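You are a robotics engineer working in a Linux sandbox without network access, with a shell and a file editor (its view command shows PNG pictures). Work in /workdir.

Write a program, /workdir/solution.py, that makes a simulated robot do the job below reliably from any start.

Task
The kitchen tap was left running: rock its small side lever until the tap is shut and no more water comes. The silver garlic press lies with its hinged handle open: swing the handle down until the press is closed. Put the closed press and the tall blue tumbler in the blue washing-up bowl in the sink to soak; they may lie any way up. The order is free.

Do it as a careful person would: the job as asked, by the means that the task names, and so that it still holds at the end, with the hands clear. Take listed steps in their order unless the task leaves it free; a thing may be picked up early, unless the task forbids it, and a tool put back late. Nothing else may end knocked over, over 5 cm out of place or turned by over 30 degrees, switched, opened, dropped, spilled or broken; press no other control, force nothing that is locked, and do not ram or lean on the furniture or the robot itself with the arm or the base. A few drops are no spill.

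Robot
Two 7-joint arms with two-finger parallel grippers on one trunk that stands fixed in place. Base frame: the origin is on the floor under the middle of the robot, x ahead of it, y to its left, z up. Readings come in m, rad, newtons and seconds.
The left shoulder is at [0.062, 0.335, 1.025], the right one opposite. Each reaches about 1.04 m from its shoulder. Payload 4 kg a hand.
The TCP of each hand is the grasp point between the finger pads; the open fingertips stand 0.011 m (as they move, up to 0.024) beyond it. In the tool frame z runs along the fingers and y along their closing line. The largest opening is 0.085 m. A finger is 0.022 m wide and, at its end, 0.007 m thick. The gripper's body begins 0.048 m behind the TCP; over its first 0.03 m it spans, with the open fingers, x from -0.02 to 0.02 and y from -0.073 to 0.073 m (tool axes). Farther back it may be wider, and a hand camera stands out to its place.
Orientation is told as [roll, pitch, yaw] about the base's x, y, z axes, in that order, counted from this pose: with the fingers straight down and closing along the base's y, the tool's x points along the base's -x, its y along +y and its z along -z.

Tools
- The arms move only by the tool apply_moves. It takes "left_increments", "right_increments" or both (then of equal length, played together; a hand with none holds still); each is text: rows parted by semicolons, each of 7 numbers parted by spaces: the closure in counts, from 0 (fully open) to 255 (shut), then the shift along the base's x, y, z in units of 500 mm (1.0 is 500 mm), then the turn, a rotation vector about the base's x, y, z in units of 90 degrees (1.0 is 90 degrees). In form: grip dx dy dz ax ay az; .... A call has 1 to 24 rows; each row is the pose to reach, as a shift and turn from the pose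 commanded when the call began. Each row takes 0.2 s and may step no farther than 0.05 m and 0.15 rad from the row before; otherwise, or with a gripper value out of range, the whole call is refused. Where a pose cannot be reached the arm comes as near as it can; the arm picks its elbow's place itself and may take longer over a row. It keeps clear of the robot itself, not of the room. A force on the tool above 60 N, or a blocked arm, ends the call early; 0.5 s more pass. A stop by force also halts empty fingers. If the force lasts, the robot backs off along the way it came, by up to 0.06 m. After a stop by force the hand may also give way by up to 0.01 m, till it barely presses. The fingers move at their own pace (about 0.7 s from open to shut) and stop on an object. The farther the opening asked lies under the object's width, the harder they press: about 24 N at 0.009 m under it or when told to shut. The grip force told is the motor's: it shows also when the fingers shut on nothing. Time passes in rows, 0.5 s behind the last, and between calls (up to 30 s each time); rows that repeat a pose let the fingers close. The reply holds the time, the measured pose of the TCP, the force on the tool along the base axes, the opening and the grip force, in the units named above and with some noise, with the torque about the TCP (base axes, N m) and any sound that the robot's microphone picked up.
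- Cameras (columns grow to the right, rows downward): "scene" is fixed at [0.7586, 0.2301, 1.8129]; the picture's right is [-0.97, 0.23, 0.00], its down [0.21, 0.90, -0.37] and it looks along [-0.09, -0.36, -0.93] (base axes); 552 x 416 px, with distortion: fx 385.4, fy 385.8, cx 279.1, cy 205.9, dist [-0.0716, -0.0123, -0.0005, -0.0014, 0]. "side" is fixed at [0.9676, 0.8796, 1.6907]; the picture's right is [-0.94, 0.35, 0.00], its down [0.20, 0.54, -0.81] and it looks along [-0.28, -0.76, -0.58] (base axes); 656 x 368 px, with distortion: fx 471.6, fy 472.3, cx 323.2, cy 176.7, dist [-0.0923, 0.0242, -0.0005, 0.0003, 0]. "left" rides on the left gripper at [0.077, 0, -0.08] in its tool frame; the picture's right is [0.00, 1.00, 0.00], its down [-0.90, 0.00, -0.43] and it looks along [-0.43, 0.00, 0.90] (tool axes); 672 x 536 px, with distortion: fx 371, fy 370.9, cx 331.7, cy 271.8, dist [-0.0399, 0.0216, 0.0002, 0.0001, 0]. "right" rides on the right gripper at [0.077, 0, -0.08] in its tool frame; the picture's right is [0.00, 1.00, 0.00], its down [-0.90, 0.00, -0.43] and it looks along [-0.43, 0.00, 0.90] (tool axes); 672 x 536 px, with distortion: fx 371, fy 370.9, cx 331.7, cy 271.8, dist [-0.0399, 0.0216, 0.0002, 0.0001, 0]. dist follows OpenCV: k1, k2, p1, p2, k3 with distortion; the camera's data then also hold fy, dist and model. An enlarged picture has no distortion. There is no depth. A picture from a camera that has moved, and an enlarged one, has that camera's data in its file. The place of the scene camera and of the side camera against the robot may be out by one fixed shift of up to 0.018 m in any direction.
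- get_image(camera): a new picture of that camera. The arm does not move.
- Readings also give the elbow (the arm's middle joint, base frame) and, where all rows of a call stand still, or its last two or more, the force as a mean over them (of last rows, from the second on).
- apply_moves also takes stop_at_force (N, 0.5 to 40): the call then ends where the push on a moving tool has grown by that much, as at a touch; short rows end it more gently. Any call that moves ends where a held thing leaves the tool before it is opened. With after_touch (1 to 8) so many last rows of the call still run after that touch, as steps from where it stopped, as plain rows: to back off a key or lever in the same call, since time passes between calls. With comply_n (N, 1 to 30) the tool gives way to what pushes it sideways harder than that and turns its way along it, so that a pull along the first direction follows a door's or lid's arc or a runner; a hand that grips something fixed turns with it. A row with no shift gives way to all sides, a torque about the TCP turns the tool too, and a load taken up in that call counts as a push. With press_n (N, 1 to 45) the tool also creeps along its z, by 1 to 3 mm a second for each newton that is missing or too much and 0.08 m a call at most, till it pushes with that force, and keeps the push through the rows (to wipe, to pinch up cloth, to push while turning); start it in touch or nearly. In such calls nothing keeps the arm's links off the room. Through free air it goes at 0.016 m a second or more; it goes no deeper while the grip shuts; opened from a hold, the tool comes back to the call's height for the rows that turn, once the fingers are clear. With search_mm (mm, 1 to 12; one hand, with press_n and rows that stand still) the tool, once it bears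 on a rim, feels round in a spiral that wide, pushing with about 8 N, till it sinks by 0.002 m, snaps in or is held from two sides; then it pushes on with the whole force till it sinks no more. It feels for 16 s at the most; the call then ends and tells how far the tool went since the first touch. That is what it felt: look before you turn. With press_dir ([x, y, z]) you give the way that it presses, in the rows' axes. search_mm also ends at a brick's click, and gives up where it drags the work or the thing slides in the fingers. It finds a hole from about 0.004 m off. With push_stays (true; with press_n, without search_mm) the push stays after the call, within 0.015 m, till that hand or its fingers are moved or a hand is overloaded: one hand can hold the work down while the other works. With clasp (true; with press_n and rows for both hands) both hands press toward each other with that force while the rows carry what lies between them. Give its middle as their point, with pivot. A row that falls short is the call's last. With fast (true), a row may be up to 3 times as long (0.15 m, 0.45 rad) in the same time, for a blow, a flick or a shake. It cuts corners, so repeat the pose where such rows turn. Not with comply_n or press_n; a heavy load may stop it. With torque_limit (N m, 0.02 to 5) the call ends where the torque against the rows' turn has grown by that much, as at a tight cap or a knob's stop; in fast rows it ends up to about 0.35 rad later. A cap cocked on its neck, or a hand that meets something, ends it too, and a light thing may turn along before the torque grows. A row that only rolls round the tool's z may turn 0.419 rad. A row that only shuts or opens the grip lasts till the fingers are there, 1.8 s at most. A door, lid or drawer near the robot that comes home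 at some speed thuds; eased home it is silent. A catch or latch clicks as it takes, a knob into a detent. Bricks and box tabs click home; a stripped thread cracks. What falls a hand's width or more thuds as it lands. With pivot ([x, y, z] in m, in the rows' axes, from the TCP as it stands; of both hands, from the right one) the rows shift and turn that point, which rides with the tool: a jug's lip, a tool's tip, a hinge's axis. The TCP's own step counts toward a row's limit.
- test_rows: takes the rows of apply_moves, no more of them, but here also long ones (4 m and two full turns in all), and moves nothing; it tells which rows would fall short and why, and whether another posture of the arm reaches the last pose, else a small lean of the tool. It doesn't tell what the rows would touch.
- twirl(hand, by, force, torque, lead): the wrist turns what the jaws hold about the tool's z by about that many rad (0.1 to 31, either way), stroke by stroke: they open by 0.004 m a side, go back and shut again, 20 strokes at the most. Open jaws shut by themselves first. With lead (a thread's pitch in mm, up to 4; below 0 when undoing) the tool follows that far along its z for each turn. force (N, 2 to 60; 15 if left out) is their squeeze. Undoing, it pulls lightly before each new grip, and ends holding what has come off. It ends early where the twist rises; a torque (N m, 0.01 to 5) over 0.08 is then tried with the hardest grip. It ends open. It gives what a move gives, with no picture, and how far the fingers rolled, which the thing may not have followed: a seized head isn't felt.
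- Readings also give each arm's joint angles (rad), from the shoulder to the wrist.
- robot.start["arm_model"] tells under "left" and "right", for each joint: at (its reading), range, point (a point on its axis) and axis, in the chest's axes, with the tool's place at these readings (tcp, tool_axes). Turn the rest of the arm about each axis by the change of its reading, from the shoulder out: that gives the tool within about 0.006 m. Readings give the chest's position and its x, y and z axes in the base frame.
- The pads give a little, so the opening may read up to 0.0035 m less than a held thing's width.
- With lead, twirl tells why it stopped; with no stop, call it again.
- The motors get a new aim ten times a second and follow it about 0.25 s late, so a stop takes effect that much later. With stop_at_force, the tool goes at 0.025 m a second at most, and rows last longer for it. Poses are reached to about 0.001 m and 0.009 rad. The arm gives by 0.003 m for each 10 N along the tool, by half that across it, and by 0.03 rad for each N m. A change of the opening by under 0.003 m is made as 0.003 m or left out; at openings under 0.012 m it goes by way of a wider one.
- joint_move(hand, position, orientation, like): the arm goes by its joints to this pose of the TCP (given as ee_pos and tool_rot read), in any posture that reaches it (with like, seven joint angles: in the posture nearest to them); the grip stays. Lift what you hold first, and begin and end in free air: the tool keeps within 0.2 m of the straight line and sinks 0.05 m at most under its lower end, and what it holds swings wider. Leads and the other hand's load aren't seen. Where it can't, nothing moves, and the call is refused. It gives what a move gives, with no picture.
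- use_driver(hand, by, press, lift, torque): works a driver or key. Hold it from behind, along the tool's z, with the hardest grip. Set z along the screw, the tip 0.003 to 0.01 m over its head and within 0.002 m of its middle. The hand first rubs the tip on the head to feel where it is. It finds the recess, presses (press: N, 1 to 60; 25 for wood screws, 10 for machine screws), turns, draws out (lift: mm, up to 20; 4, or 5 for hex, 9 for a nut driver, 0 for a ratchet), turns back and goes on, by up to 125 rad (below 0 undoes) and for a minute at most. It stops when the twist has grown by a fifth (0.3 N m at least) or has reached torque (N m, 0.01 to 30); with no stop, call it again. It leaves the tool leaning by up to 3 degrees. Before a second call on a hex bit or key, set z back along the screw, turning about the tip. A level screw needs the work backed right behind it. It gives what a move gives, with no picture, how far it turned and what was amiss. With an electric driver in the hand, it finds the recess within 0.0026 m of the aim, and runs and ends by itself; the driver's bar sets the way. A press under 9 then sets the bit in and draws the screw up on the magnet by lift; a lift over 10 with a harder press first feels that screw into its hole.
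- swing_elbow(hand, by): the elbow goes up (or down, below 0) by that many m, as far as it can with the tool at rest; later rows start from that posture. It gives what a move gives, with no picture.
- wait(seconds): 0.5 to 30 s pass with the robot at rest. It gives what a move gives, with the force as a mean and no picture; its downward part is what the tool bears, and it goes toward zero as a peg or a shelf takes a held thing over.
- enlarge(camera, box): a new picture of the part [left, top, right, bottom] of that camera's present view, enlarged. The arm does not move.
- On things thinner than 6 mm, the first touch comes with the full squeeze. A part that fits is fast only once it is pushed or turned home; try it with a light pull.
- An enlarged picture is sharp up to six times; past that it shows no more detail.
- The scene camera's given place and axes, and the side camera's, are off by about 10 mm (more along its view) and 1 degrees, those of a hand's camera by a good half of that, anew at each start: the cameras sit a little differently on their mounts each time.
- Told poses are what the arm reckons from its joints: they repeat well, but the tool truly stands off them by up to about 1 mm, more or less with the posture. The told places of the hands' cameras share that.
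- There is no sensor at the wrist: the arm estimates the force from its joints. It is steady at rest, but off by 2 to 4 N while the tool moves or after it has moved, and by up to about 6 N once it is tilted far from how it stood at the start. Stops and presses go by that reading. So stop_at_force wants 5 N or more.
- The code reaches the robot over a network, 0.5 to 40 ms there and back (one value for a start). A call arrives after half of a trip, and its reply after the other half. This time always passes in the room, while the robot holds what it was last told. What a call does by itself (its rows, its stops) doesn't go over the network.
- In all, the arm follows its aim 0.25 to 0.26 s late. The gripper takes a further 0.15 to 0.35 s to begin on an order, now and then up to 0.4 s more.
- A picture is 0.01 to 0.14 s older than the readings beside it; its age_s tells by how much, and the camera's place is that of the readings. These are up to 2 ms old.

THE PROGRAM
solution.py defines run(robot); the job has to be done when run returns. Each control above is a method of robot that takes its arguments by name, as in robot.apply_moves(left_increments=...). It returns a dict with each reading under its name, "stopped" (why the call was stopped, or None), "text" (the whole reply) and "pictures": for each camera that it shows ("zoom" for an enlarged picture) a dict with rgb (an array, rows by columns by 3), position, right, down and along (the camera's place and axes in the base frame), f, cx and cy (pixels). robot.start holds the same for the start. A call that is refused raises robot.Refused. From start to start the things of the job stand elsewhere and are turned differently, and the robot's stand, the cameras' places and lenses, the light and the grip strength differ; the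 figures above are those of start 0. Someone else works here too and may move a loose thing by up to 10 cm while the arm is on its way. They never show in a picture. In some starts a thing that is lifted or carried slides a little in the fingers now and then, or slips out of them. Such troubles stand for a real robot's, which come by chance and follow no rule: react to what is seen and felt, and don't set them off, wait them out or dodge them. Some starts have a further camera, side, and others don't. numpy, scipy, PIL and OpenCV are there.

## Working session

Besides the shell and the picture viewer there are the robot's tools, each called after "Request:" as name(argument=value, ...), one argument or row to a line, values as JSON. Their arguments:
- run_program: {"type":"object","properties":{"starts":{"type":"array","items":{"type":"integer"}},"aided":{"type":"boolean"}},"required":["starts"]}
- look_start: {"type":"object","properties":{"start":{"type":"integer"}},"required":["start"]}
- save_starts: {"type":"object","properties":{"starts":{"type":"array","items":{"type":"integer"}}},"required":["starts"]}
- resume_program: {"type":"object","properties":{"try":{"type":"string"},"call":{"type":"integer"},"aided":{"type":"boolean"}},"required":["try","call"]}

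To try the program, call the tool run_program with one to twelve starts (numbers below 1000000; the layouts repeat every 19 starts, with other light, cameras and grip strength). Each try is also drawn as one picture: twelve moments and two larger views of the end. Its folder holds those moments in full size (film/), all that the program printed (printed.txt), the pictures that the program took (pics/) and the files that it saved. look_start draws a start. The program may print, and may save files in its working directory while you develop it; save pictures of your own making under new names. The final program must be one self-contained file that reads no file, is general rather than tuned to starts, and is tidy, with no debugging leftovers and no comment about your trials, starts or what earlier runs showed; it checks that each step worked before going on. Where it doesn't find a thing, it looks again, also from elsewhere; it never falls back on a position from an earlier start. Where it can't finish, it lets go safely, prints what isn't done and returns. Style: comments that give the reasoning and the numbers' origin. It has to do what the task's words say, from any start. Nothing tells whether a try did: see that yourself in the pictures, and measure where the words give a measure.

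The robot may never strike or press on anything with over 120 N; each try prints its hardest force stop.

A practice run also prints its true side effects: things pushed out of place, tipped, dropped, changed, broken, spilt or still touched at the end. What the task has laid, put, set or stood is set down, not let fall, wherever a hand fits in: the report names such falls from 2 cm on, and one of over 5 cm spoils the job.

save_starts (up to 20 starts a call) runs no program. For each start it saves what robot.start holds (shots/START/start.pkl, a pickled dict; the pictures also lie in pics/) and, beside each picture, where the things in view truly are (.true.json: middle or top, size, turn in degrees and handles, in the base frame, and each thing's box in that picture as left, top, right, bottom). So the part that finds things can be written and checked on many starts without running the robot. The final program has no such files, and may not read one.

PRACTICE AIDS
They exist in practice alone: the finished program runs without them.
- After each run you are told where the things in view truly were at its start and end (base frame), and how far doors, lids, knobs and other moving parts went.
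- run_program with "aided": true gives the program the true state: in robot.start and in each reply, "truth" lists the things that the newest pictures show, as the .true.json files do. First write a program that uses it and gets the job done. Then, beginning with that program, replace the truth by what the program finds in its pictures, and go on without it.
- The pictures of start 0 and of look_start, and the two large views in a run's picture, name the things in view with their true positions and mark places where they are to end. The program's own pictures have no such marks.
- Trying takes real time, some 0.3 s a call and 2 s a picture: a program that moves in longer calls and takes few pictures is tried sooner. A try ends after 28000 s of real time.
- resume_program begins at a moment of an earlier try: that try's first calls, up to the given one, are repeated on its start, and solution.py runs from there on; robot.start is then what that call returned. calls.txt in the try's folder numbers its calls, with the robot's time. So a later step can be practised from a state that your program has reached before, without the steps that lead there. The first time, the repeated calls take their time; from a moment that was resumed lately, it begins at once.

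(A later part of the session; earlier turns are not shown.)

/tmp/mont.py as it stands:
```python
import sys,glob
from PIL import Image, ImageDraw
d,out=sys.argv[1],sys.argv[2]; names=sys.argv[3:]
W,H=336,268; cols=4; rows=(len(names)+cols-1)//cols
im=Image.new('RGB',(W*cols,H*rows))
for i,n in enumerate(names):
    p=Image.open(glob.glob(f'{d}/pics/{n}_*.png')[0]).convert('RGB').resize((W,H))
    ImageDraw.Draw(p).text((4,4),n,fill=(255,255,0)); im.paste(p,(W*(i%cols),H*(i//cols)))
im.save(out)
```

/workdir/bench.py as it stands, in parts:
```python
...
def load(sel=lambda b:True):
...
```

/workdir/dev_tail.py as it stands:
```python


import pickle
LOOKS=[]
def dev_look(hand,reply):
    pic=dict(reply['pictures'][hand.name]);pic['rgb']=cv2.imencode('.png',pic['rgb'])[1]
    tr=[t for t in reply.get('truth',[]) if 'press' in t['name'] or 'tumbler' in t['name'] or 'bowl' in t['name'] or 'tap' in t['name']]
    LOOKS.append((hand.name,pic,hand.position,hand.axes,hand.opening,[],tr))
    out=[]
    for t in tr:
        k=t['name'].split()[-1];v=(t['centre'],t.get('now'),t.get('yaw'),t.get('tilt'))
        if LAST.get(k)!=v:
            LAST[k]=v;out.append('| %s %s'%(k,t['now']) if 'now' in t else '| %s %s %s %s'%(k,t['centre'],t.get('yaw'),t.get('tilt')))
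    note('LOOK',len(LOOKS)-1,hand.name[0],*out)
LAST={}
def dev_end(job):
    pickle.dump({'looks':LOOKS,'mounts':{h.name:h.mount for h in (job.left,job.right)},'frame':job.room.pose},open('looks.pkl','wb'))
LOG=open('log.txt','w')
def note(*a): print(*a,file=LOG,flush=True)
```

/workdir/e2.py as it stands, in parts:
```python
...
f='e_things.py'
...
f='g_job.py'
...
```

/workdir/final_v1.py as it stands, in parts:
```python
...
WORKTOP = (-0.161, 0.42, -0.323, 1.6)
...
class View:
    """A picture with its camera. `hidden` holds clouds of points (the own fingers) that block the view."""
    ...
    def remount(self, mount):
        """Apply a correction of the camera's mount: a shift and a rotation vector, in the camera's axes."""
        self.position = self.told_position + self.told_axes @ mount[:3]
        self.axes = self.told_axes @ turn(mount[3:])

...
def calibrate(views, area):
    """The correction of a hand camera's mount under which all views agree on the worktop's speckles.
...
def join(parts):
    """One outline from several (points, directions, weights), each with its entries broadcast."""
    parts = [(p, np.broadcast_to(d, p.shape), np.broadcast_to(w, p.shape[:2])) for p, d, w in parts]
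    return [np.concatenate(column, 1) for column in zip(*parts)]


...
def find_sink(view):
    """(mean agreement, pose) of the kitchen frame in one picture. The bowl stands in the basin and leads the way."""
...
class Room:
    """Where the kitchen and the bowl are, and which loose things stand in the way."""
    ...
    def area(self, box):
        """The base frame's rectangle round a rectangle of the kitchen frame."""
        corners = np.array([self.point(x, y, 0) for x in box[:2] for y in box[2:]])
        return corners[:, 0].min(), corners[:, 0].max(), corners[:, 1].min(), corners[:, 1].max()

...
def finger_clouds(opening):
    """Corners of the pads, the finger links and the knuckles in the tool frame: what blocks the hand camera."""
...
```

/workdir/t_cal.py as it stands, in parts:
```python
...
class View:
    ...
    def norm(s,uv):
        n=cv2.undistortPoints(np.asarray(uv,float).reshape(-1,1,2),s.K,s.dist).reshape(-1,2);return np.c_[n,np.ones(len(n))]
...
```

```bash
cd /workdir; cat runs/029_start1999/calls.txt; ls runs/029_start1999/pics; sed -n '/def calibrate_hand/,/def home_in/p' src/g_job.py; ls src; wc -l src/*
```

```text
1 8.0 s joint_move
2 17.0 s joint_move
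3 17.0 s get_image
4 21.7 s joint_move
5 21.7 s get_image
6 26.9 s joint_move
7 26.9 s get_image
8 31.4 s joint_move
9 31.4 s get_image
10 36.8 s joint_move
11 36.8 s get_image
12 40.2 s joint_move
000_left.json
000_left.png
000_right.json
000_right.png
000_scene.json
000_scene.png
000_side.json
000_side.png
005_right.json
005_right.png
007_right.json
007_right.png
010_right.json
010_right.png
012_right.json
012_right.png
015_right.json
015_right.png
    def calibrate_hand(self, hand, stations, area):
        """Find the mount of this hand's camera. Returns the views that were taken for it."""
        views = []
        for view in self.look_round(hand, stations):
            views.append(view)
            mount = calibrate([hand.first_view] + views, self.room.area(area)) if len(views) >= 3 else None
            if mount is not None:
                hand.mount = mount
                for taken in views:
                    taken.remount(mount)
                return views
        raise Unfinished(f"the {hand.name} hand's camera could not be calibrated")

    def survey(self):
        self.locate_kitchen()
        self.left.travel(*self.left.rest_pose())
        views = self.calibrate_hand(self.right, RIGHT_STATIONS, (WORKTOP[0], 0.15, WORKTOP[2], 0.3))
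        starts = [pose for _, pose in map(find_sink, views) if pose is not None] + [self.room.pose]
        fits = [refine(sink_outline, views, start, (0.004, 0.004, 0.008)) for start in starts]
        pose, _, mean = max(fits, key=lambda fit: fit[1])
        note('frame', self.room.pose, pose, round(mean, 2))  # DEV
        if mean < 0.6:
            raise Unfinished("the sink's edges were not found from close by")
        self.room.set_pose(pose)
        if not self.see_bowl(views) and not self.see_bowl(list(self.look_round(self.right, BOWL_STATIONS["right"]))):
            raise Unfinished("the bowl was not found")
        self.right.travel(*self.right.rest_pose())
        self.calibrate_hand(self.left, LEFT_STATIONS, (WORKTOP[0], 0.0, -0.1, 0.9))
        try:
            self.locate(self.tumbler)           # so that the press is not carried into it
        except Unfinished:
            pass                                # it is searched for again when its turn comes

    def see_bowl(self, views):
        """Note where the bowl is, if these views show it."""
        bowl = find_bowl(views, self.room.area((BASIN[1] / 2 - 0.03, BASIN[1] / 2 + 0.03, 0.11, BASIN[3] - 0.11)))
        note('bowl', bowl)  # DEV
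        if bowl is not None:
            self.room.bowl = bowl
        return bowl is not None

    def locate(self, thing):
        """Look from one station after the other, until the views agree on the thing's pose.

        The worktop and the bowl are searched in turn, twice over, beginning where the thing is expected.
        """
        hand, room, hint = thing.hand, self.room, thing.pose
        in_sink = hint is not None and room.over_basin(thing.middle(hint))
        # Two cameras can both lie in the press's own plane, where it shows no angle; three can't.
        # The second round is less strict, and opens the fingers to see what they have hidden.
        for (enough, opening), in_sink in itertools.product(((3, 0.0), (2, FULL_OPENING)), (in_sink, not in_sink)):
            hand.set_opening(opening)
            views, guesses = [], [] if hint is None else [hint[None]]
            for view in self.look_round(hand, BOWL_STATIONS[hand.name] if in_sink else thing.stations):
                views.append(view)
                if in_sink:
                    self.see_bowl(views)
                    guesses += thing.guess(view, np.repeat(room.bowl, 2) + [-0.05, 0.05, -0.05, 0.05], thing.bowl_floor)
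                else:
                    guesses += thing.guess(view, room.area(thing.worktop), WORKTOP_Z)
                pose = thing.pick(views, guesses) if len(views) >= enough else None
                if pose is not None:
                    note('FOUND', thing.name, pose)  # DEV
                    return thing.note(pose)
        raise Unfinished(f"the {thing.name} was not found")

    def home_in(self, thing, approach):
a_head.py
b_view.py
c_match.py
d_find.py
e_things.py
f_motion.py
g_job.py
  127 src/a_head.py
  138 src/b_view.py
  120 src/c_match.py
   62 src/d_find.py
  291 src/e_things.py
  296 src/f_motion.py
  619 src/g_job.py
 1653 total
```

```bash
cd /workdir; cat src/b_*.py; cat build.sh; cat ed.py
```

```text
# ---------------------------------------------------------------------------------------------------------
# Pictures
# ---------------------------------------------------------------------------------------------------------
def edge_field(rgb, seen):
    """Per pixel, the direction of the edge there as (cos, sin) of twice its angle, shrunk to 0 where flat.

    Only direction counts, not contrast or its sign: that holds in any light, and for a silver thing that
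    is now lighter and now darker than the speckles behind it. On speckles alone it averages to zero.
    """
    image = cv2.GaussianBlur(np.sqrt(rgb.astype(np.float32) + 4), (0, 0), 0.9)
    gx, gy = cv2.Sobel(image, -1, 1, 0), cv2.Sobel(image, -1, 0, 1)
    xx, yy, xy = (gx * gx).sum(2), (gy * gy).sum(2), (gx * gy).sum(2)
    energy = xx + yy
    grain = np.percentile(energy[seen], 25) if seen.any() else 0.0
    # Mixing in the surroundings' energy makes the field peak on the edge itself rather than on its flanks.
    scale = seen / (0.8 * energy + 0.2 * cv2.GaussianBlur(energy, (0, 0), 2.5) + 3 * grain + 0.3)
    return np.dstack([(yy - xx) * scale, -2 * xy * scale]).astype(np.float32)


class View:
    """A picture with its camera. `hidden` holds clouds of points (the own fingers) that block the view."""

    def __init__(self, picture, mount=np.zeros(6), hidden=()):
        self.rgb = picture["rgb"]
        self.focal = np.array([picture["f"], picture.get("fy", picture["f"])])
        self.centre = np.array([picture["cx"], picture["cy"]])
        self.dist = np.array(picture.get("dist", np.zeros(5)), float)
        self.told_position = np.array(picture["position"], float)
        self.told_axes = Rotation.from_matrix(np.c_[picture["right"], picture["down"], picture["along"]]).as_matrix()
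        self.hidden = hidden
        self.remount(mount)

    def remount(self, mount):
        """Apply a correction of the camera's mount: a shift and a rotation vector, in the camera's axes."""
        self.position = self.told_position + self.told_axes @ mount[:3]
        self.axes = self.told_axes @ turn(mount[3:])

    def pixels(self, points):
        local = (points - self.position) @ self.axes
        depth = np.maximum(local[..., 2], 1e-3)
        x, y = local[..., 0] / depth, local[..., 1] / depth
        r2 = np.minimum(x * x + y * y, 1.6)     # beyond the picture's corners the polynomial would fold back
        k1, k2, p1, p2, k3 = self.dist
        gain = 1 + r2 * (k1 + r2 * (k2 + r2 * k3)) + 2 * (p1 * np.clip(y, -2, 2) + p2 * np.clip(x, -2, 2))
        return np.stack([x * gain + p2 * r2, y * gain + p1 * r2], -1) * self.focal + self.centre

    def sample(self, image, pixels):
        """Values of `image` at an array of rows of pixels; zero outside it."""
        return cv2.remap(image, np.clip(pixels, -9, 9999).astype(np.float32), None, cv2.INTER_LINEAR)

    @cached_property
    def seen(self):
        mask = np.ones(self.rgb.shape[:2], np.uint8)
        for cloud in self.hidden:
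            cv2.fillConvexPoly(mask, cv2.convexHull(np.clip(self.pixels(cloud), -4e3, 4e3).astype(np.int32)), 0)
        return cv2.erode(mask, np.ones((7, 7), np.uint8), borderValue=0) > 0

    @cached_property
    def edges(self):
        return np.dstack([edge_field(self.rgb, self.seen), self.seen.astype(np.float32)])

    @cached_property
    def softened(self):
        """This view with its edges smeared out, so that an outline finds them from farther off."""
        view = copy.copy(self)
        view.edges = self.edges.copy()
        view.edges[..., :2] = 2 * cv2.GaussianBlur(self.edges, (0, 0), 3)[..., :2]
        return view

    def from_above(self, grid):
        """The picture redrawn on a grid of points, and which of them it shows."""
        pixels = self.pixels(grid)
        return self.sample(self.rgb, pixels), self.sample(self.seen.astype(np.float32), pixels) > 0.99

    def share(self, test, points):
        """How many of the points show a colour that passes `test`, and how many are in sight."""
        pixels = self.pixels(points)[None]
        shown = self.sample(self.seen.astype(np.float32), pixels)[0] > 0.99
        return test(*(self.sample(self.rgb, pixels)[0, shown].T + 1.0)).sum(), shown.sum()


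def plane_grid(area, z, step):
    """Points of a level plane; rows run along y and columns along x, so that no mirroring comes in."""
    x, y = np.meshgrid(np.arange(area[0], area[1], step), np.arange(area[2], area[3], step))
    return np.dstack([x, y, np.full_like(x, z)])


def calibrate(views, area):
    """The correction of a hand camera's mount under which all views agree on the worktop's speckles.

    The told mount is off by up to about a centimetre, more than the fingers clear the tumbler by.
    Returns None if the views share too little or still disagree.
    """
    step = 0.001                                # about one pixel of the hand camera at survey height
    grid = plane_grid(area, WORKTOP_Z, step)
    sift, features = cv2.SIFT_create(6000, contrastThreshold=0.03), []
    for view in views:
        rgb, seen = view.from_above(grid)
        grey = np.log(rgb.mean(2) + 8).astype(np.float32)
        grey = np.clip(128 + 200 * (grey - cv2.GaussianBlur(grey, (0, 0), 10)), 0, 255).astype(np.uint8)
        keys, codes = sift.detectAndCompute(grey, cv2.erode(seen.astype(np.uint8), np.ones((9, 9), np.uint8)))
        if len(keys) > 30:
            # OpenCV's SIFT reports its points a quarter of a pixel too far right and down.
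            points = grid[0, 0] + step * np.array([(k.pt[0] - 0.25, k.pt[1] - 0.25, 0) for k in keys])
            features.append((view, points, codes))

    pairs = []
    for (a, points_a, codes_a), (b, points_b, codes_b) in itertools.combinations(features, 2):
        matches = [(m.queryIdx, m.trainIdx) for m, n in cv2.BFMatcher().knnMatch(codes_a, codes_b, k=2)
                   if m.distance < 0.75 * n.distance
                   and np.linalg.norm(points_a[m.queryIdx] - points_b[m.trainIdx]) < 0.06]
        if len(matches) < 30:
            continue
        on_a, on_b = points_a[[m[0] for m in matches]], points_b[[m[1] for m in matches]]
        # Only points that truly lie in the worktop's plane share one homography.
        good = cv2.findHomography(on_a[:, :2] / step, on_b[:, :2] / step, cv2.RANSAC, 0.8)[1].ravel() > 0
        if good.sum() >= 30:
            pairs.append([(view, (on[good] - view.position) @ view.axes) for view, on in ((a, on_a), (b, on_b))])
    if len(pairs) < 3:
        return None

    def misses(mount):
        """Per pair of views, how far apart their rays meet the worktop, weighted so that pairs count alike."""
        result = []
        for pair in pairs:
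            hits = []
            for view, rays in pair:
                view.remount(mount)
                rays = rays @ view.axes.T
                hits.append(view.position + rays * (WORKTOP_Z - view.position[2]) / rays[:, 2:])
            result.append((hits[0] - hits[1]).ravel() / np.sqrt(len(rays) * len(pairs)))
        return np.concatenate(result)

    # The faint pull toward zero only settles directions that the views leave open.
    mount = least_squares(lambda m: np.r_[misses(m), 0.004 * m], np.zeros(6), x_scale=0.001).x
    return mount if np.linalg.norm(misses(mount)) < 0.0015 else None


#!/bin/sh
# ./build.sh        development build;  ./build.sh final   without the DEV lines
if [ "$1" = final ]; then cat src/*.py | grep -v '# DEV$' > solution.py; else cat src/*.py dev_tail.py > solution.py; fi
python -c "import ast;ast.parse(open('solution.py').read())" && wc -l solution.py
def sub(path, old, new):
    path='src/'+path;s=open(path).read(); assert s.count(old)==1,(path,old[:50],s.count(old)); open(path,'w').write(s.replace(old,new))
def span(path,a,b,new):
    path='src/'+path;s=open(path).read(); i=s.index(a); j=s.index(b,i) if b else len(s); open(path,'w').write(s[:i]+new+s[j:])
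```

```bash
cd /workdir; python3 /tmp/mont.py runs/029_start1999 /tmp/m1999.png 000 005 007 010 012 015; python3 - <<'E'
from PIL import Image
d='/workdir/runs/029_start1999/pics/'
names=['000_right','005_right','007_right','010_right','012_right','015_right']
im=Image.new('RGB',(448*3,357*2))
for i,n in enumerate(names):
    im.paste(Image.open(d+n+'.png').convert('RGB').resize((448,357)),(448*(i%3),357*(i//3)))
im.save('/tmp/m1999.png')
E
cat runs/029_start1999/pics/005_right.json; cat runs/029_start1998/pics/005_right.json; sed -n '/^class Hand/,/def play/p' src/f_motion.py
```

```text
{"position": [0.5447, -0.2245, 1.3058], "right": [-0.0121, -0.9999, 0.0013], "down": [-0.9999, 0.0121, 0.0109], "along": [-0.0109, -0.0012, -1.0], "f": 371.0, "cx": 331.7, "cy": 271.8, "fy": 370.9, "dist": [-0.0399, 0.0216, 0.0002, 0.0001, 0], "model": "radial", "age_s": 0.082}{"position": [0.5616, -0.2694, 1.3055], "right": [0.0098, -0.9999, 0.0023], "down": [-0.9999, -0.0099, 0.0094], "along": [-0.0094, -0.0024, -1.0], "f": 371.0, "cx": 331.7, "cy": 271.8, "fy": 370.9, "dist": [-0.0399, 0.0216, 0.0002, 0.0001, 0], "model": "radial", "age_s": 0.039}class Hand:
    """One arm with its gripper and camera."""

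    def __init__(self, robot, name, room):
        self.robot, self.name, self.room = robot, name, room
        self.model = robot.start["arm_model"][name]
        self.chest = np.array(robot.start["chest position"])
        self.limits = np.array(self.model["range"])
        self.mount = np.zeros(6)
        self.grip = 0
        self.read(robot.start)
        self.first_view = self.view(robot.start["pictures"][name])
        points, axes, tcp, self.stretched_axes = self.kinematics(np.zeros(7))
        self.shoulder = np.r_[points[0, :2], points[1, 2]]
        self.upper_arm, self.forearm, self.wrist_to_tcp = np.diff([*points[[1, 3, 5], 2], tcp[2]])
        self.senses = np.sign(axes.sum(1))      # stretched upright, each joint's axis is plus or minus y or z

    def read(self, reply):
        self.position = np.array(reply[self.name + "_ee_pos"])
        self.axes = Rotation.from_euler("xyz", reply[self.name + "_tool_rot"]).as_matrix() @ TOLD_ZERO
        self.joints = np.array(reply[self.name + "_joint angles"])
        self.opening = reply[self.name + "_gripper_width"]
        self.force = np.array(reply[self.name + "_force"])  # DEV
        note('   t %.1f' % reply['t'], self.name, self.position, 'w %.4f' % self.opening, self.force.round(0), self.joints.round(1), 'STOP ' + reply['stopped'][:90] if reply['stopped'] else '', *[l for l in reply.get('text', '').split('\n') if 'sound' in l.lower() or 'heard' in l.lower()])  # DEV
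        return reply["stopped"]

    @property
    def pose(self):
        return self.position, self.axes

    def view(self, picture):
        """A picture of this hand's camera, taken at the present pose."""
        return View(picture, self.mount, [self.position + cloud @ self.axes.T for cloud in finger_clouds(self.opening)])

    def look(self):
        reply = self.robot.get_image(camera=self.name)
        dev_look(self, reply)  # DEV
        return self.view(reply["pictures"][self.name])

    # -- Planning ------------------------------------------------------------------------------------------
    def kinematics(self, joints):
        """Points and axes of the joints, then the TCP and the tool's axes."""
        rotation, shift, points, axes = np.eye(3), self.chest, [], []
        for axis, point, angle in zip(self.model["axis"], self.model["point"], joints - self.model["at"]):
            points.append(rotation @ point + shift)
            axes.append(rotation @ axis)
            joint = turn(np.multiply(axis, angle))
            rotation, shift = rotation @ joint, shift + rotation @ (point - joint @ point)
        return (np.array(points), np.array(axes), rotation @ self.model["tcp"] + shift,
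                rotation @ np.transpose(self.model["tool_axes"]))

    def solve(self, position, axes):
        """The joint angles with the elbow straight up, or None if the pose is out of comfortable reach."""
        reach = position - self.wrist_to_tcp * axes[:, 2] - self.shoulder
        length, a, b = np.linalg.norm(reach), self.upper_arm, self.forearm
        if not 0.3 < length < a + b - 0.012:
            return None
        elbow = np.arccos((length ** 2 - a * a - b * b) / (2 * a * b))
        lift = np.arccos(reach[2] / length) - np.arctan2(b * np.sin(elbow), a + b * np.cos(elbow))
        wrist = (turn(heading_of(reach) * Z) @ turn((lift + elbow) * Y)).T @ axes @ self.stretched_axes.T
        bend = np.arccos(np.clip(wrist[2, 2], -1, 1))
        joints = self.senses * [heading_of(reach), lift, 0, elbow, heading_of(wrist[:, 2]), bend,
                                np.arctan2(wrist[2, 1], -wrist[2, 0])]
        within_limits = (self.limits[:, 0] + 0.1 < joints).all() and (joints < self.limits[:, 1] - 0.1).all()
        # Near a straight wrist the robot's own solver throws the elbow about, so that is left out too.
        return joints if within_limits and bend > 0.25 and abs(joints[4]) < 2.3 else None

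    def body(self, joints, opening, load):
        """The arm and its load as balls, with a centimetre or two to spare, as the robot places the elbow itself."""
        points, _, position, axes = self.kinematics(joints)
        return np.vstack([placed(np.vstack([gripper_balls(opening), load]), position, axes),
                          balls(position - 0.16 * axes[:, 2], points[5], 0.052), [(*points[5], 0.075)],
                          balls(points[5], points[3], 0.06), [(*points[3], 0.085)]])

    def gap(self, way, opening, load=NOTHING, ignore=()):
        """The least gap to the room while the joints go from each of these sets of angles to the next.

        The first set is where the arm stands anyway, and is not held against the way.
        """
        least = 1.0
        for a, b in zip(way, way[1:]):
            for joints in spaced(a, b, 0.06)[1:]:
                least = min(least, self.room.clearance(self.body(joints, opening, load), ignore))
                if least <= 0:
                    return least
        return least

    def clearance(self, poses, opening, load=NOTHING, ignore=()):
        """The same for poses that lie close together; -1 if one is out of reach or needs another posture."""
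        way = [self.solve(*pose) for pose in poses]
        if any(joints is None for joints in way) or np.abs(np.diff(way, axis=0)).max() > 1.2:
            return -1.0
        return self.gap(way, opening, load, ignore)

    def routes(self, position, axes):
        """The clear ways to this pose, straight or over raised places, each as poses to go by."""
        def raised(place, lean):
            tries = ((place + up * Z - back * unit((place - self.shoulder) * [1, 1, 0]), lean)
                     for up, back in ((0.12, 0.0), (0.12, 0.06), (0.07, 0.12), (0.12, 0.2)))
            return next((pose for pose in tries if self.solve(*pose) is not None), (place, lean))

        goal, rest = (position, axes), self.rest_pose()
        first, last = raised(*self.pose), raised(*goal)
        for by_way_of in ([], [first], [last], [first, last], [rest], [first, rest, last]):
            poses = by_way_of + [goal]
            way = [self.solve(*pose) for pose in poses]
            if all(joints is not None for joints in way) and self.gap([self.joints] + way, self.opening) > 0.004:
                yield poses

    def rest_pose(self):
        """High in front of the own shoulder: clear of the worktop, the fridge and the other arm's work."""
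        return np.array([0.43, 0.42 if self.name == "left" else -0.33, 1.24]), tool(0.0, 20 * DEG)

    # -- Moving --------------------------------------------------------------------------------------------
    def move(self, control, **arguments):
        """Call one of the robot's controls. Returns why it stopped early or was refused, or None."""
        try:
            return self.read(control(**arguments))
        except self.robot.Refused as refusal:
            note('refused', refusal)  # DEV
            return f"refused: {refusal}"

    def follow(self, poses):
        """Go by the joints from pose to pose, which keeps the elbow up. Returns why it stopped early, or None."""
        for position, axes in poses:
            orientation = Rotation.from_matrix(axes @ TOLD_ZERO).as_euler("xyz")
            stopped = self.move(self.robot.joint_move, hand=self.name, position=position.tolist(),
                                orientation=orientation.tolist(), like=self.solve(position, axes).tolist())
            if stopped:
                return stopped
        return None

    def travel(self, position, axes):
        """Go through free air to this pose. Tells whether the hand is there."""
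        if not self.is_at(position, axes):
            if self.room.clearance(self.body(self.joints, self.opening, NOTHING)) < 0.005:
                self.glide(self.position + 0.05 * Z, stop_at_force=TOUCH)       # no route begins this close to things
            for poses in self.routes(position, axes):
                if not (self.follow(poses) or "").startswith("refused"):
                    break
        note('TRAVEL FAILED', position) if not self.is_at(position, axes) else 0  # DEV
        return self.is_at(position, axes)

    def is_at(self, position, axes, tolerance=0.004):
        shift, spin = np.linalg.norm([self.position - position, rotvec(self.axes @ axes.T)], axis=1)
        return shift < tolerance and spin < 0.04

    def play(self, poses, **options):
```

View /tmp/m1999.png

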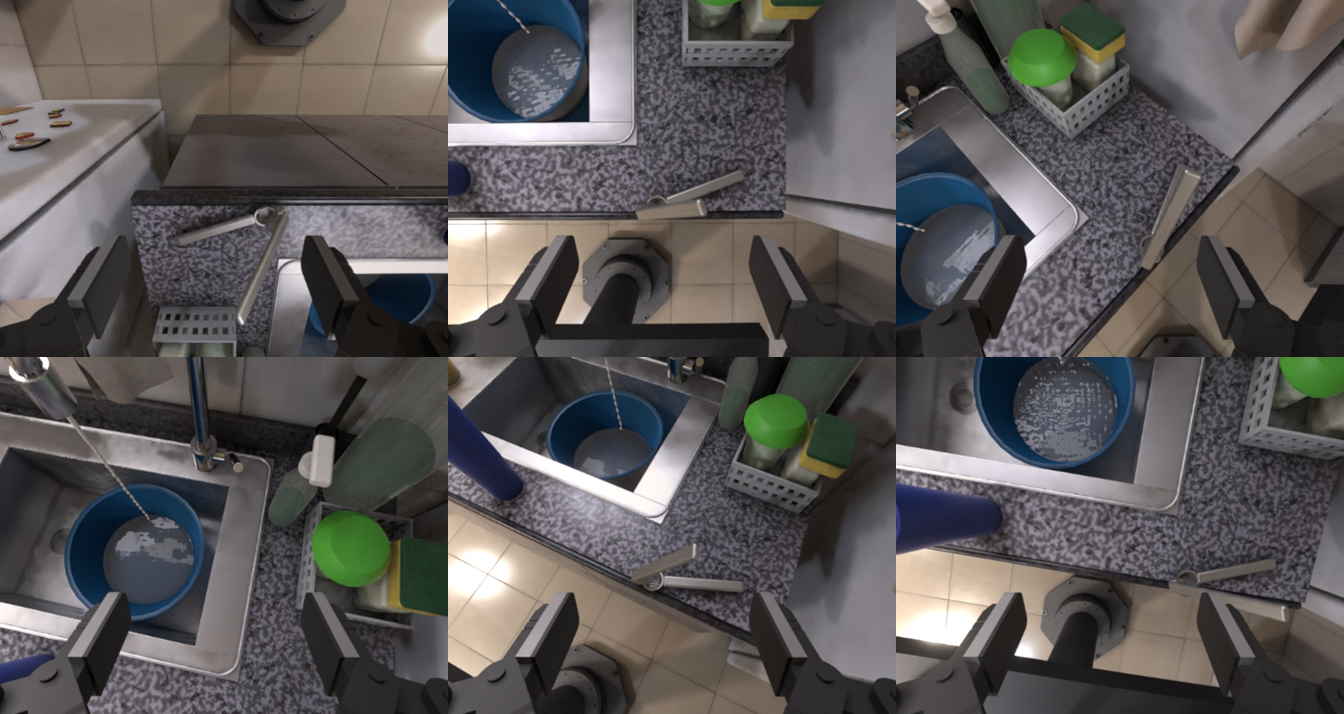

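```bash
cd /workdir; cat src/a_head.py | head -127; cat lk.py | head -40
```

```text
"""Shut the kitchen tap, close the garlic press, and put the press and the tumbler in the washing-up bowl.

Outline
  1. The start pictures tell roughly where the sink is. Each hand camera then calibrates its own mount on
     the speckled worktop, and the edges of the sink fix the kitchen's place to about a millimetre.
  2. Every thing is found by laying a model of its outline over the edges in the pictures.
  3. The tap comes first, so that nothing has to pass through running water; then the press, because the
     tall tumbler would stand in the gripper's way in the bowl; then the tumbler.
  4. Loose things may be moved or may slip. So each approach is made in stages with a look at each, every
     contact is made under a force stop, and a step that has gone wrong starts again from a fresh search.

Lengths are in metres, angles in radians and forces in newtons.
"""
import copy
import itertools
from collections import namedtuple
from functools import cached_property, partial

import cv2
import numpy as np
from scipy.optimize import least_squares
from scipy.spatial.transform import Rotation

np.set_printoptions(precision=4, suppress=True, linewidth=200)  # DEV
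def note(*a): print(*a)  # DEV
X, Y, Z = np.eye(3)
DEG = np.pi / 180

# ---------------------------------------------------------------------------------------------------------
# The kitchen and the things in it, as measured in calibrated hand-camera pictures.
# The kitchen frame has its origin on the floor under the near right corner of the sink's basin; x runs
# toward the wall, y along the worktop to the left. Where that frame lies is found anew in every run.
# ---------------------------------------------------------------------------------------------------------
WORKTOP_Z = 0.903
SINK_Z = 0.906                                  # the steel plate round the basin
BASIN_Z = 0.733
BASIN = (0.0, 0.294, 0.0, 0.463)                # x from, x to, y from, y to
PLATE = (-0.037, 0.373, -0.077, 1.07)
WORKTOP = (-0.161, 0.42, -0.323, 1.6)
TAP_PIVOT = np.array([0.338, 0.006, 0.938])     # the lever turns about the kitchen's y through this point
LEVER_LENGTH, LEVER_RADIUS = 0.078, 0.008       # the length is taken square to the pivot's axis
LEVER_SPLAY = -0.245                            # the rod also leans to the right, by this much per length
LEVER_SHUT = 31.5 * DEG                         # its slope when shut; it opens upward, by 40 degrees at most
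NOZZLE = np.array([0.236, 0.185, 1.112])

BOWL_RIM_Z, BOWL_FLOOR_Z = 0.864, 0.738
BOWL_RIM_R, BOWL_MOUTH_R, BOWL_FLOOR_R = 0.139, 0.131, 0.100
TUMBLER_HEIGHT, TUMBLER_RIM_R, TUMBLER_MIDDLE_R, TUMBLER_FOOT_R = 0.200, 0.035, 0.032, 0.029

# The press in its own frame: origin at the hinge, x along the lower handle, z up when it lies on its feet.
PRESS_LENGTH = 0.173
PRESS_HINGE_Z = 0.021                           # above what it lies on
PRESS_TOP = 0.012                               # the back of the upper handle, from the line through the hinge
PRESS_LOWER_Z = 0.011                           # the middle of the lower handle, likewise
PRESS_POST = 0.004                              # the post round the hinge reaches this far up, ahead and behind
PRESS_CUP_X, PRESS_CUP_Z, PRESS_CUP_R = 0.024, 0.0135, 0.018
HANDLE_WIDTH, HANDLE_THICKNESS = 0.017, 0.008
PRESS_SHUT_HEIGHT = 0.026                       # over both handles


class Unfinished(Exception):
    """A step can't be completed; the message says why."""


# ---------------------------------------------------------------------------------------------------------
# Geometry
# ---------------------------------------------------------------------------------------------------------
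def unit(v):
    return v / np.maximum(np.linalg.norm(v, axis=-1, keepdims=True), 1e-9)


def dot(a, b):
    return (a * b).sum(-1, keepdims=True)


def turn(rotvec):
    """The matrix of a rotation vector."""
    return cv2.Rodrigues(np.asarray(rotvec, float))[0]


def rotvec(matrix):
    return Rotation.from_matrix(matrix).as_rotvec()


def level(heading):
    """The level unit vector (or vectors) with this heading."""
    return np.stack([np.cos(heading), np.sin(heading), np.zeros_like(heading)], -1)


def heading_of(v):
    return np.arctan2(v[1], v[0])


def spaced(a, b, gap):
    """Points from a to b, at most `gap` apart."""
    a, b = np.asarray(a, float), np.asarray(b, float)
    return np.linspace(a, b, int(np.ceil(np.linalg.norm(b - a) / gap)) + 1)


def balls(a, b, radius):
    """A rod as overlapping balls, rows of (x, y, z, radius)."""
    centres = spaced(a, b, radius * 0.8)
    return np.c_[centres, np.full(len(centres), radius)]


def placed(cloud, position, axes):
    """Balls given in a frame of their own, in the base frame."""
    return np.c_[position + cloud[:, :3] @ axes.T, cloud[:, 3]]


def lowest(cloud):
    return (cloud[:, 2] - cloud[:, 3]).min()


def tool(heading, tilt, twist=0.0):
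    """Tool axes with the fingers swung by `tilt` from straight down toward `heading`, and twisted about themselves.

    Untwisted they close level, and the hand camera is on the far side: the last joint is then in mid-range.
    """
    return turn(heading * Z) @ turn(-tilt * Y) @ np.diag([1.0, -1.0, -1.0]) @ turn(twist * Z)


def tool_angles(axes):
    """The heading, tilt and twist of these tool axes."""
    return np.array([heading_of(axes[:, 2]), np.arccos(min(-axes[2, 2], 1)), np.arctan2(-axes[2, 1], axes[2, 0])])


from sv import *
V,room=looks(sys.argv[1]);ids=list(map(int,sys.argv[2:]))
mont([bgr(V[i]) for i in ids],'view/s.png',4 if len(ids)>6 else 3,.6 if len(ids)>6 else .75,[str(i) for i in ids])
```

```bash
cd /workdir; cat > cal.py <<'E'
import sys, json, glob, itertools, importlib.util
import numpy as np, cv2
from PIL import Image
spec=importlib.util.spec_from_file_location('S', sys.argv[1]); S=importlib.util.module_from_spec(spec); spec.loader.exec_module(S)
def pic(f):
    p=json.load(open(f[:-4]+'.json')); p['rgb']=np.array(Image.open(f).convert('RGB')); return p
def hview(f):
    p=pic(f); A=np.c_[p['right'],p['down'],p['along']]
    cam=np.array([[0,1,0],[-0.9026,0,-0.4305],[-0.4305,0,0.9026]]).T
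    T=A@cam.T; pos=np.array(p['position'])-T@np.array([0.077,0,-0.08])
    return S.View(p,np.zeros(6),[pos+c@T.T for c in S.finger_clouds(0.085)])
d=sys.argv[2]
fits=[S.find_sink(S.View(pic(f))) for f in glob.glob(d+'/pics/000_s*.png')]
print([(round(m,2),p) for m,p in fits])
room=S.Room(max(fits,key=lambda f:f[0])[1])
views=[hview(f) for f in sorted(glob.glob(d+'/pics/*_right.png'))[:6]]
ls=S.least_squares
def spy(f,x0,**k):
    r=ls(f,x0,**k); print('  mount',(r.x[:3]*1000).round(1),np.degrees(r.x[3:]).round(2),'res mm',(np.linalg.norm(r.fun[:-6])*1000).round(2),'n',len(r.fun)//3); return r
S.least_squares=spy
fh=cv2.findHomography
def spyh(a,b,*k):
    r=fh(a,b,*k); g=r[1].ravel()>0; print('   pair',len(a),g.sum(),'shift mm',np.median(np.linalg.norm(a-b,axis=1)[g]).round(1),np.linalg.norm(a-b,axis=1)[g].max().round(1)); return r
S.cv2.findHomography=spyh
for n in (4,5,6):
    for v in views: v.remount(np.zeros(6))
    print(n,S.calibrate(views[:n],room.area((S.WORKTOP[0],0.15,S.WORKTOP[2],0.3))))
E
python3 cal.py final_v1.py runs/029_start1999
```

```text
[(np.float64(0.97), array([ 0.64034064, -0.10552446, -0.01191906])), (np.float64(0.8), array([ 0.62069677, -0.10698786, -0.00316774]))]
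   pair 632 589 shift mm 8.3 13.6
   pair 600 569 shift mm 7.4 10.9
   pair 122 109 shift mm 13.2 16.6
   pair 1341 1307 shift mm 2.6 4.2
   pair 514 496 shift mm 3.9 5.0
   pair 476 467 shift mm 5.8 6.8
  mount [ 1.4 -3.1 -6.2] [-0.56  0.11 -0.13] res mm 1.59 n 3539
4 None
   pair 632 589 shift mm 8.3 13.6
   pair 600 569 shift mm 7.4 10.9
   pair 122 109 shift mm 13.2 16.6
   pair 601 560 shift mm 9.4 15.9
   pair 1341 1307 shift mm 2.6 4.2
   pair 514 496 shift mm 3.9 5.0
   pair 1154 1111 shift mm 1.9 5.3
   pair 476 467 shift mm 5.8 6.8
   pair 914 883 shift mm 2.4 6.1
   pair 312 296 shift mm 3.3 5.0
  mount [ 3.2 -5.1 -5.4] [-0.85 -0.18 -0.21] res mm 2.13 n 6389
5 None
   pair 632 589 shift mm 8.3 13.6
   pair 600 569 shift mm 7.4 10.9
   pair 122 109 shift mm 13.2 16.6
   pair 601 560 shift mm 9.4 15.9
   pair 563 529 shift mm 9.7 12.9
   pair 1341 1307 shift mm 2.6 4.2
   pair 514 496 shift mm 3.9 5.0
   pair 1154 1111 shift mm 1.9 5.3
   pair 1646 1604 shift mm 2.3 3.8
   pair 476 467 shift mm 5.8 6.8
   pair 914 883 shift mm 2.4 6.1
   pair 1278 1244 shift mm 4.8 6.2
   pair 312 296 shift mm 3.3 5.0
   pair 501 494 shift mm 4.2 5.1
   pair 1036 997 shift mm 4.0 6.1
  mount [ 2.1 -3.7 -6. ] [-0.67 -0.02 -0.17] res mm 2.05 n 11257
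6 None
```

```bash
cd /workdir; cat > cal2.py <<'E'
import sys, json, glob, itertools, importlib.util
import numpy as np, cv2
from PIL import Image
from multiprocessing import Pool
cv2.setNumThreads(1)
spec=importlib.util.spec_from_file_location('S', sys.argv[1]); S=importlib.util.module_from_spec(spec); spec.loader.exec_module(S)
def pic(f):
    p=json.load(open(f[:-4]+'.json')); p['rgb']=np.array(Image.open(f).convert('RGB')); return p
def hview(f):
    p=pic(f); A=np.c_[p['right'],p['down'],p['along']]
    cam=np.array([[0,1,0],[-0.9026,0,-0.4305],[-0.4305,0,0.9026]]).T
    T=A@cam.T; pos=np.array(p['position'])-T@np.array([0.077,0,-0.08])
    return S.View(p,np.zeros(6),[pos+c@T.T for c in S.finger_clouds(0.085)])
ls=S.least_squares
last=[]
def spy(f,x0,**k):
    r=ls(f,x0,**k); last.append((r.x,np.linalg.norm(r.fun[:-6]))); return r
S.least_squares=spy
def one(d):
    fits=[S.find_sink(S.View(pic(f))) for f in glob.glob(d+'/pics/000_s*.png')]
    room=S.Room(max(fits,key=lambda f:f[0])[1]); out=d[-14:]
    for hand,area in (('right',(S.WORKTOP[0],0.15,S.WORKTOP[2],0.3)),('left',(S.WORKTOP[0],0.0,-0.1,0.9))):
        fs=sorted(glob.glob(d+f'/pics/*_{hand}.png'))[:4]
        views=[hview(f) for f in fs]
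        res=[]
        for vs in (views,views[1:]):
            for v in views: v.remount(np.zeros(6))
            last.clear(); S.calibrate(vs,room.area(area)); res.append(last[0] if last else None)
        out+=f' | {hand[0]} '+' '.join('  -- ' if r is None else '%5.2f'%(r[1]*1000) for r in res)
        if all(r is not None for r in res):
            dm=res[0][0]-res[1][0]; out+=' d %4.1fmm %4.2fdeg'%(np.linalg.norm(dm[:3])*1000,np.degrees(np.linalg.norm(dm[3:])))
        out+=' age %s'%json.load(open(fs[0][:-4]+'.json')).get('age_s')
    return out
if __name__=='__main__':
    ds=sorted(sum((glob.glob(g) for g in sys.argv[2:]),[]))
    with Pool(6) as p:
        for o in p.imap(one,ds): print(o,flush=True)
E
nproc; time python3 cal2.py final_v1.py 'runs/024_*' 'runs/025_*' 'runs/029_*'
```

```text
2
ns/024_start39 | r  0.48  0.34 d  1.3mm 0.19deg age 0.024 | l  0.60  0.30 d  2.0mm 0.17deg age 0.048
ns/024_start40 | r  0.51  0.31 d  0.4mm 0.08deg age 0.104 | l  0.42  0.26 d  0.8mm 0.10deg age 0.083
ns/024_start41 | r  0.43  0.25 d  1.9mm 0.29deg age 0.139 | l  0.40  0.26 d  1.5mm 0.11deg age 0.119
ns/024_start42 | r  0.36  0.31 d  0.4mm 0.08deg age 0.117 | l  0.88  0.57 d  1.3mm 0.36deg age 0.103
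ns/024_start43 | r  0.39  0.33 d  1.1mm 0.11deg age 0.108 | l  1.02  0.40 d  3.3mm 0.20deg age 0.109
ns/024_start44 | r  0.35  0.23 d  0.6mm 0.11deg age 0.038 | l  0.48  0.27 d  0.5mm 0.11deg age 0.04
ns/024_start45 | r  0.44  0.25 d  0.1mm 0.10deg age 0.035 | l  0.39  0.28 d  0.6mm 0.07deg age 0.043
ns/024_start46 | r  0.49  0.27 d  0.4mm 0.09deg age 0.013 | l  0.43  0.27 d  2.2mm 0.16deg age 0.039
ns/024_start47 | r  0.29  0.24 d  0.3mm 0.07deg age 0.044 | l  0.53  0.25 d  1.2mm 0.15deg age 0.049
ns/024_start48 | r  0.42  0.34 d  0.7mm 0.12deg age 0.047 | l  0.48  0.32 d  0.9mm 0.10deg age 0.048
ns/024_start49 | r  0.43  0.24 d  0.6mm 0.14deg age 0.042 | l  0.51  0.42 d  1.1mm 0.11deg age 0.018
ns/024_start50 | r  0.41  0.27 d  0.2mm 0.04deg age 0.02 | l  0.36  0.30 d  1.2mm 0.08deg age 0.039
/025_start1001 | r  0.50  0.24 d  0.6mm 0.16deg age 0.047 | l  0.69  0.43 d  2.7mm 0.18deg age 0.045
/025_start1002 | r  0.50  0.31 d  0.5mm 0.13deg age 0.024 | l  0.43  0.31 d  0.6mm 0.07deg age 0.034
/025_start1003 | r  0.47  0.36 d  0.7mm 0.15deg age 0.117 | l  1.06  0.43 d  4.6mm 0.38deg age 0.125
/025_start1004 | r  0.32  0.26 d  0.2mm 0.04deg age 0.02 | l  0.44  0.31 d  1.7mm 0.15deg age 0.024
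/025_start1005 | r  0.90  0.27 d  1.0mm 0.17deg age 0.131 | l  0.50  0.40 d  2.9mm 0.28deg age 0.133
ns/025_start51 | r  0.46  0.28 d  1.7mm 0.29deg age 0.086 | l  0.73  0.28 d  2.4mm 0.15deg age 0.077
ns/025_start52 | r  0.53  0.34 d  0.8mm 0.19deg age 0.052 | l  0.34  0.31 d  0.5mm 0.04deg age 0.037
ns/025_start53 | r  0.39  0.24 d  0.9mm 0.16deg age 0.042 | l  0.52  0.22 d  2.1mm 0.14deg age 0.043
ns/025_start54 | r  0.40  0.31 d  0.4mm 0.05deg age 0.035 | l  0.47  0.34 d  1.4mm 0.15deg age 0.03
ns/025_start55 | r  0.41  0.33 d  0.9mm 0.14deg age 0.048 | l  0.45  0.31 d  2.5mm 0.21deg age 0.034
ns/025_start56 | r  0.34  0.28 d  0.4mm 0.08deg age 0.053 | l  0.71  0.37 d  2.5mm 0.16deg age 0.054
ns/025_start57 | r  0.45  0.25 d  1.0mm 0.16deg age 0.1 | l  0.53  0.30 d  2.1mm 0.15deg age 0.113
/029_start1996 | r  0.34  0.29 d  0.3mm 0.07deg age 0.031 | l  0.34  0.28 d  0.4mm 0.07deg age 0.047
/029_start1997 | r  0.51  0.24 d  0.9mm 0.20deg age 0.105 | l  0.31  0.28 d  0.4mm 0.03deg age 0.094
/029_start1998 | r  0.42  0.29 d  0.3mm 0.09deg age 0.039 | l  0.44  0.28 d  0.7mm 0.11deg age 0.05
/029_start1999 | r  1.59  0.65 d  2.0mm 0.25deg age 0.092 | l   --    --  age 0.074
/029_start2000 | r  0.42  0.36 d  0.4mm 0.02deg age 0.048 | l  0.71  0.47 d  2.0mm 0.23deg age 0.043
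/029_start2001 | r  0.51  0.34 d  1.6mm 0.27deg age 0.046 | l  0.50  0.30 d  1.2mm 0.06deg age 0.033
/029_start2002 | r  0.43  0.34 d  0.5mm 0.12deg age 0.046 | l  0.40  0.38 d  0.6mm 0.07deg age 0.027
/029_start2003 | r  0.41  0.25 d  0.4mm 0.12deg age 0.047 | l  0.43  0.31 d  0.9mm 0.12deg age 0.019
/029_start2004 | r  0.41  0.26 d  0.2mm 0.08deg age 0.088 | l  0.76  0.34 d  2.0mm 0.26deg age 0.086
/029_start2005 | r  0.48  0.23 d  0.6mm 0.14deg age 0.04 | l  0.36  0.24 d  0.9mm 0.06deg age 0.028
/029_start2006 | r  0.35  0.25 d  0.3mm 0.04deg age 0.041 | l  1.12  0.79 d  3.7mm 0.18deg age 0.044
/029_start2007 | r  0.35  0.27 d  0.8mm 0.13deg age 0.037 | l  0.48  0.35 d  1.7mm 0.19deg age 0.045
real	1m21.008s
user	2m38.970s
sys	0m0.555s
```

```bash
cd /workdir; cat > cal3.py <<'E'
import sys; sys.argv=[sys.argv[0],'final_v1.py']+sys.argv[1:]
from cal2 import *
d=sys.argv[2]
fits=[S.find_sink(S.View(pic(f))) for f in glob.glob(d+'/pics/000_s*.png')]
room=S.Room(max(fits,key=lambda f:f[0])[1])
fs=sorted(glob.glob(d+'/pics/*_right.png'))[:6]
views=[hview(f) for f in fs]
print([json.load(open(f[:-4]+'.json')).get('age_s') for f in fs])
for n in (3,4,5):
  for sub in itertools.combinations(range(6),n):
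    for v in views: v.remount(np.zeros(6))
    last.clear(); S.calibrate([views[i] for i in sub],room.area((S.WORKTOP[0],0.15,S.WORKTOP[2],0.3)))
    if last: print(sub,(last[0][0][:3]*1000).round(1),np.degrees(last[0][0][3:]).round(2),round(last[0][1]*1000,2))
E
python3 cal3.py runs/029_start1999
```

```text
[0.092, 0.082, 0.097, 0.074, 0.069, 0.073]
(0, 1, 2) [ 4.1 -1.2  8.8] [-0.6  -0.08 -0.41] 0.63
(0, 1, 3) [ 4.  -3.7 -5.3] [-0.68 -0.15 -0.07] 0.44
(0, 1, 4) [  6.   -5.3 -16.8] [-0.66 -0.42  0.69] 0.86
(0, 1, 5) [ 3.1 -3.1 -5.7] [-0.61 -0.04 -0.27] 0.6
(0, 2, 3) [ 2.8 -4.2 -9.9] [-0.54 -0.16 -0.25] 0.46
(0, 2, 4) [ -4.   -5.1 -14. ] [-0.75  0.33 -1.73] 2.31
(0, 2, 5) [ 6.  -4.6 -7.8] [-0.56 -0.34  0.89] 0.86
(0, 3, 4) [ 0.8 -3.9 -3.4] [-0.85  0.05 -0.63] 0.48
(0, 3, 5) [ 3.8 -3.  -6.1] [-0.57 -0.12 -0.05] 0.58
(0, 4, 5) [ -0.3  -4.  -13.3] [-0.66  0.11 -0.68] 0.85
(1, 2, 3) [ 1.  -1.7 -4.9] [-0.63 -0.11 -0.05] 0.65
(1, 2, 4) [ 3.5 -7.  -5.2] [-1.06 -0.44  0.86] 1.09
(1, 2, 5) [ 1.1 -2.6 -4.8] [-0.79 -0.09 -0.3 ] 0.72
(1, 3, 4) [ 1.5 -7.5 -3.8] [-0.8  -0.5  -0.24] 0.89
(1, 3, 5) [ 3.7 -3.7 -5.7] [-0.62  0.13 -0.06] 0.28
(1, 4, 5) [-3.9 -8.4 -8.6] [-0.7   0.28 -0.51] 1.37
(2, 3, 4) [ 2.1 -3.9 -4.9] [-0.75 -0.46 -0.47] 0.88
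(2, 3, 5) [ 3.  -1.5 -6.6] [-0.51 -0.31 -0.06] 0.38
(2, 4, 5) [ -2.2  -4.6 -12.7] [-0.7   0.03 -0.37] 1.03
(3, 4, 5) [-12.   -8.5  -4.4] [-0.46  0.49 -0.15] 1.53
(0, 1, 2, 3) [ 1.4 -3.1 -6.2] [-0.56  0.11 -0.13] 1.59
(0, 1, 2, 4) [ 3.7 -4.9 -3.5] [-0.82 -0.15  0.4 ] 2.31
(0, 1, 2, 5) [ 2.2 -1.6 -3.7] [-0.42  0.08  0.12] 1.48
(0, 1, 3, 4) [ 5.8 -5.1 -4.7] [-0.89 -0.43 -0.15] 1.52
(0, 1, 3, 5) [ 3.  -3.3 -5.5] [-0.62 -0.02 -0.08] 0.57
(0, 1, 4, 5) [  2.9  -5.3 -10. ] [-0.81 -0.12 -0.22] 1.59
(0, 2, 3, 4) [-0.2 -6.  -5.6] [-0.96  0.14 -0.53] 2.04
(0, 2, 3, 5) [ 3.1 -2.4 -7.7] [-0.43 -0.11 -0.05] 1.35
(0, 2, 4, 5) [ -0.9  -5.4 -11.5] [-0.76  0.22 -0.15] 2.13
(0, 3, 4, 5) [ 2.2 -2.7 -5.7] [-0.6  -0.03 -0.34] 1.79
(1, 2, 3, 4) [ 6.5 -4.5 -5. ] [-0.86 -0.91 -0.16] 1.3
(1, 2, 3, 5) [ 0.7 -2.1 -5.3] [-0.65 -0.02 -0.08] 0.71
(1, 2, 4, 5) [ 0.5 -5.  -9. ] [-0.83 -0.16 -0.08] 1.6
(1, 3, 4, 5) [-3.9 -5.  -4.7] [-0.47  0.14 -0.27] 1.5
(2, 3, 4, 5) [ 1.1 -1.  -6.5] [-0.4  -0.26 -0.32] 1.6
(0, 1, 2, 3, 4) [ 3.2 -5.1 -5.4] [-0.85 -0.18 -0.21] 2.13
(0, 1, 2, 3, 5) [ 1.8 -2.7 -6.1] [-0.52  0.07 -0.08] 1.45
(0, 1, 2, 4, 5) [ 1.4 -4.5 -8. ] [-0.71  0.05  0.02] 2.17
(0, 1, 3, 4, 5) [ 3.5 -4.  -5.7] [-0.73 -0.15 -0.18] 1.7
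(0, 2, 3, 4, 5) [ 1.  -3.5 -6.6] [-0.63  0.06 -0.28] 2.15
(1, 2, 3, 4, 5) [ 1.7 -2.3 -5.8] [-0.58 -0.28 -0.19] 1.59
```

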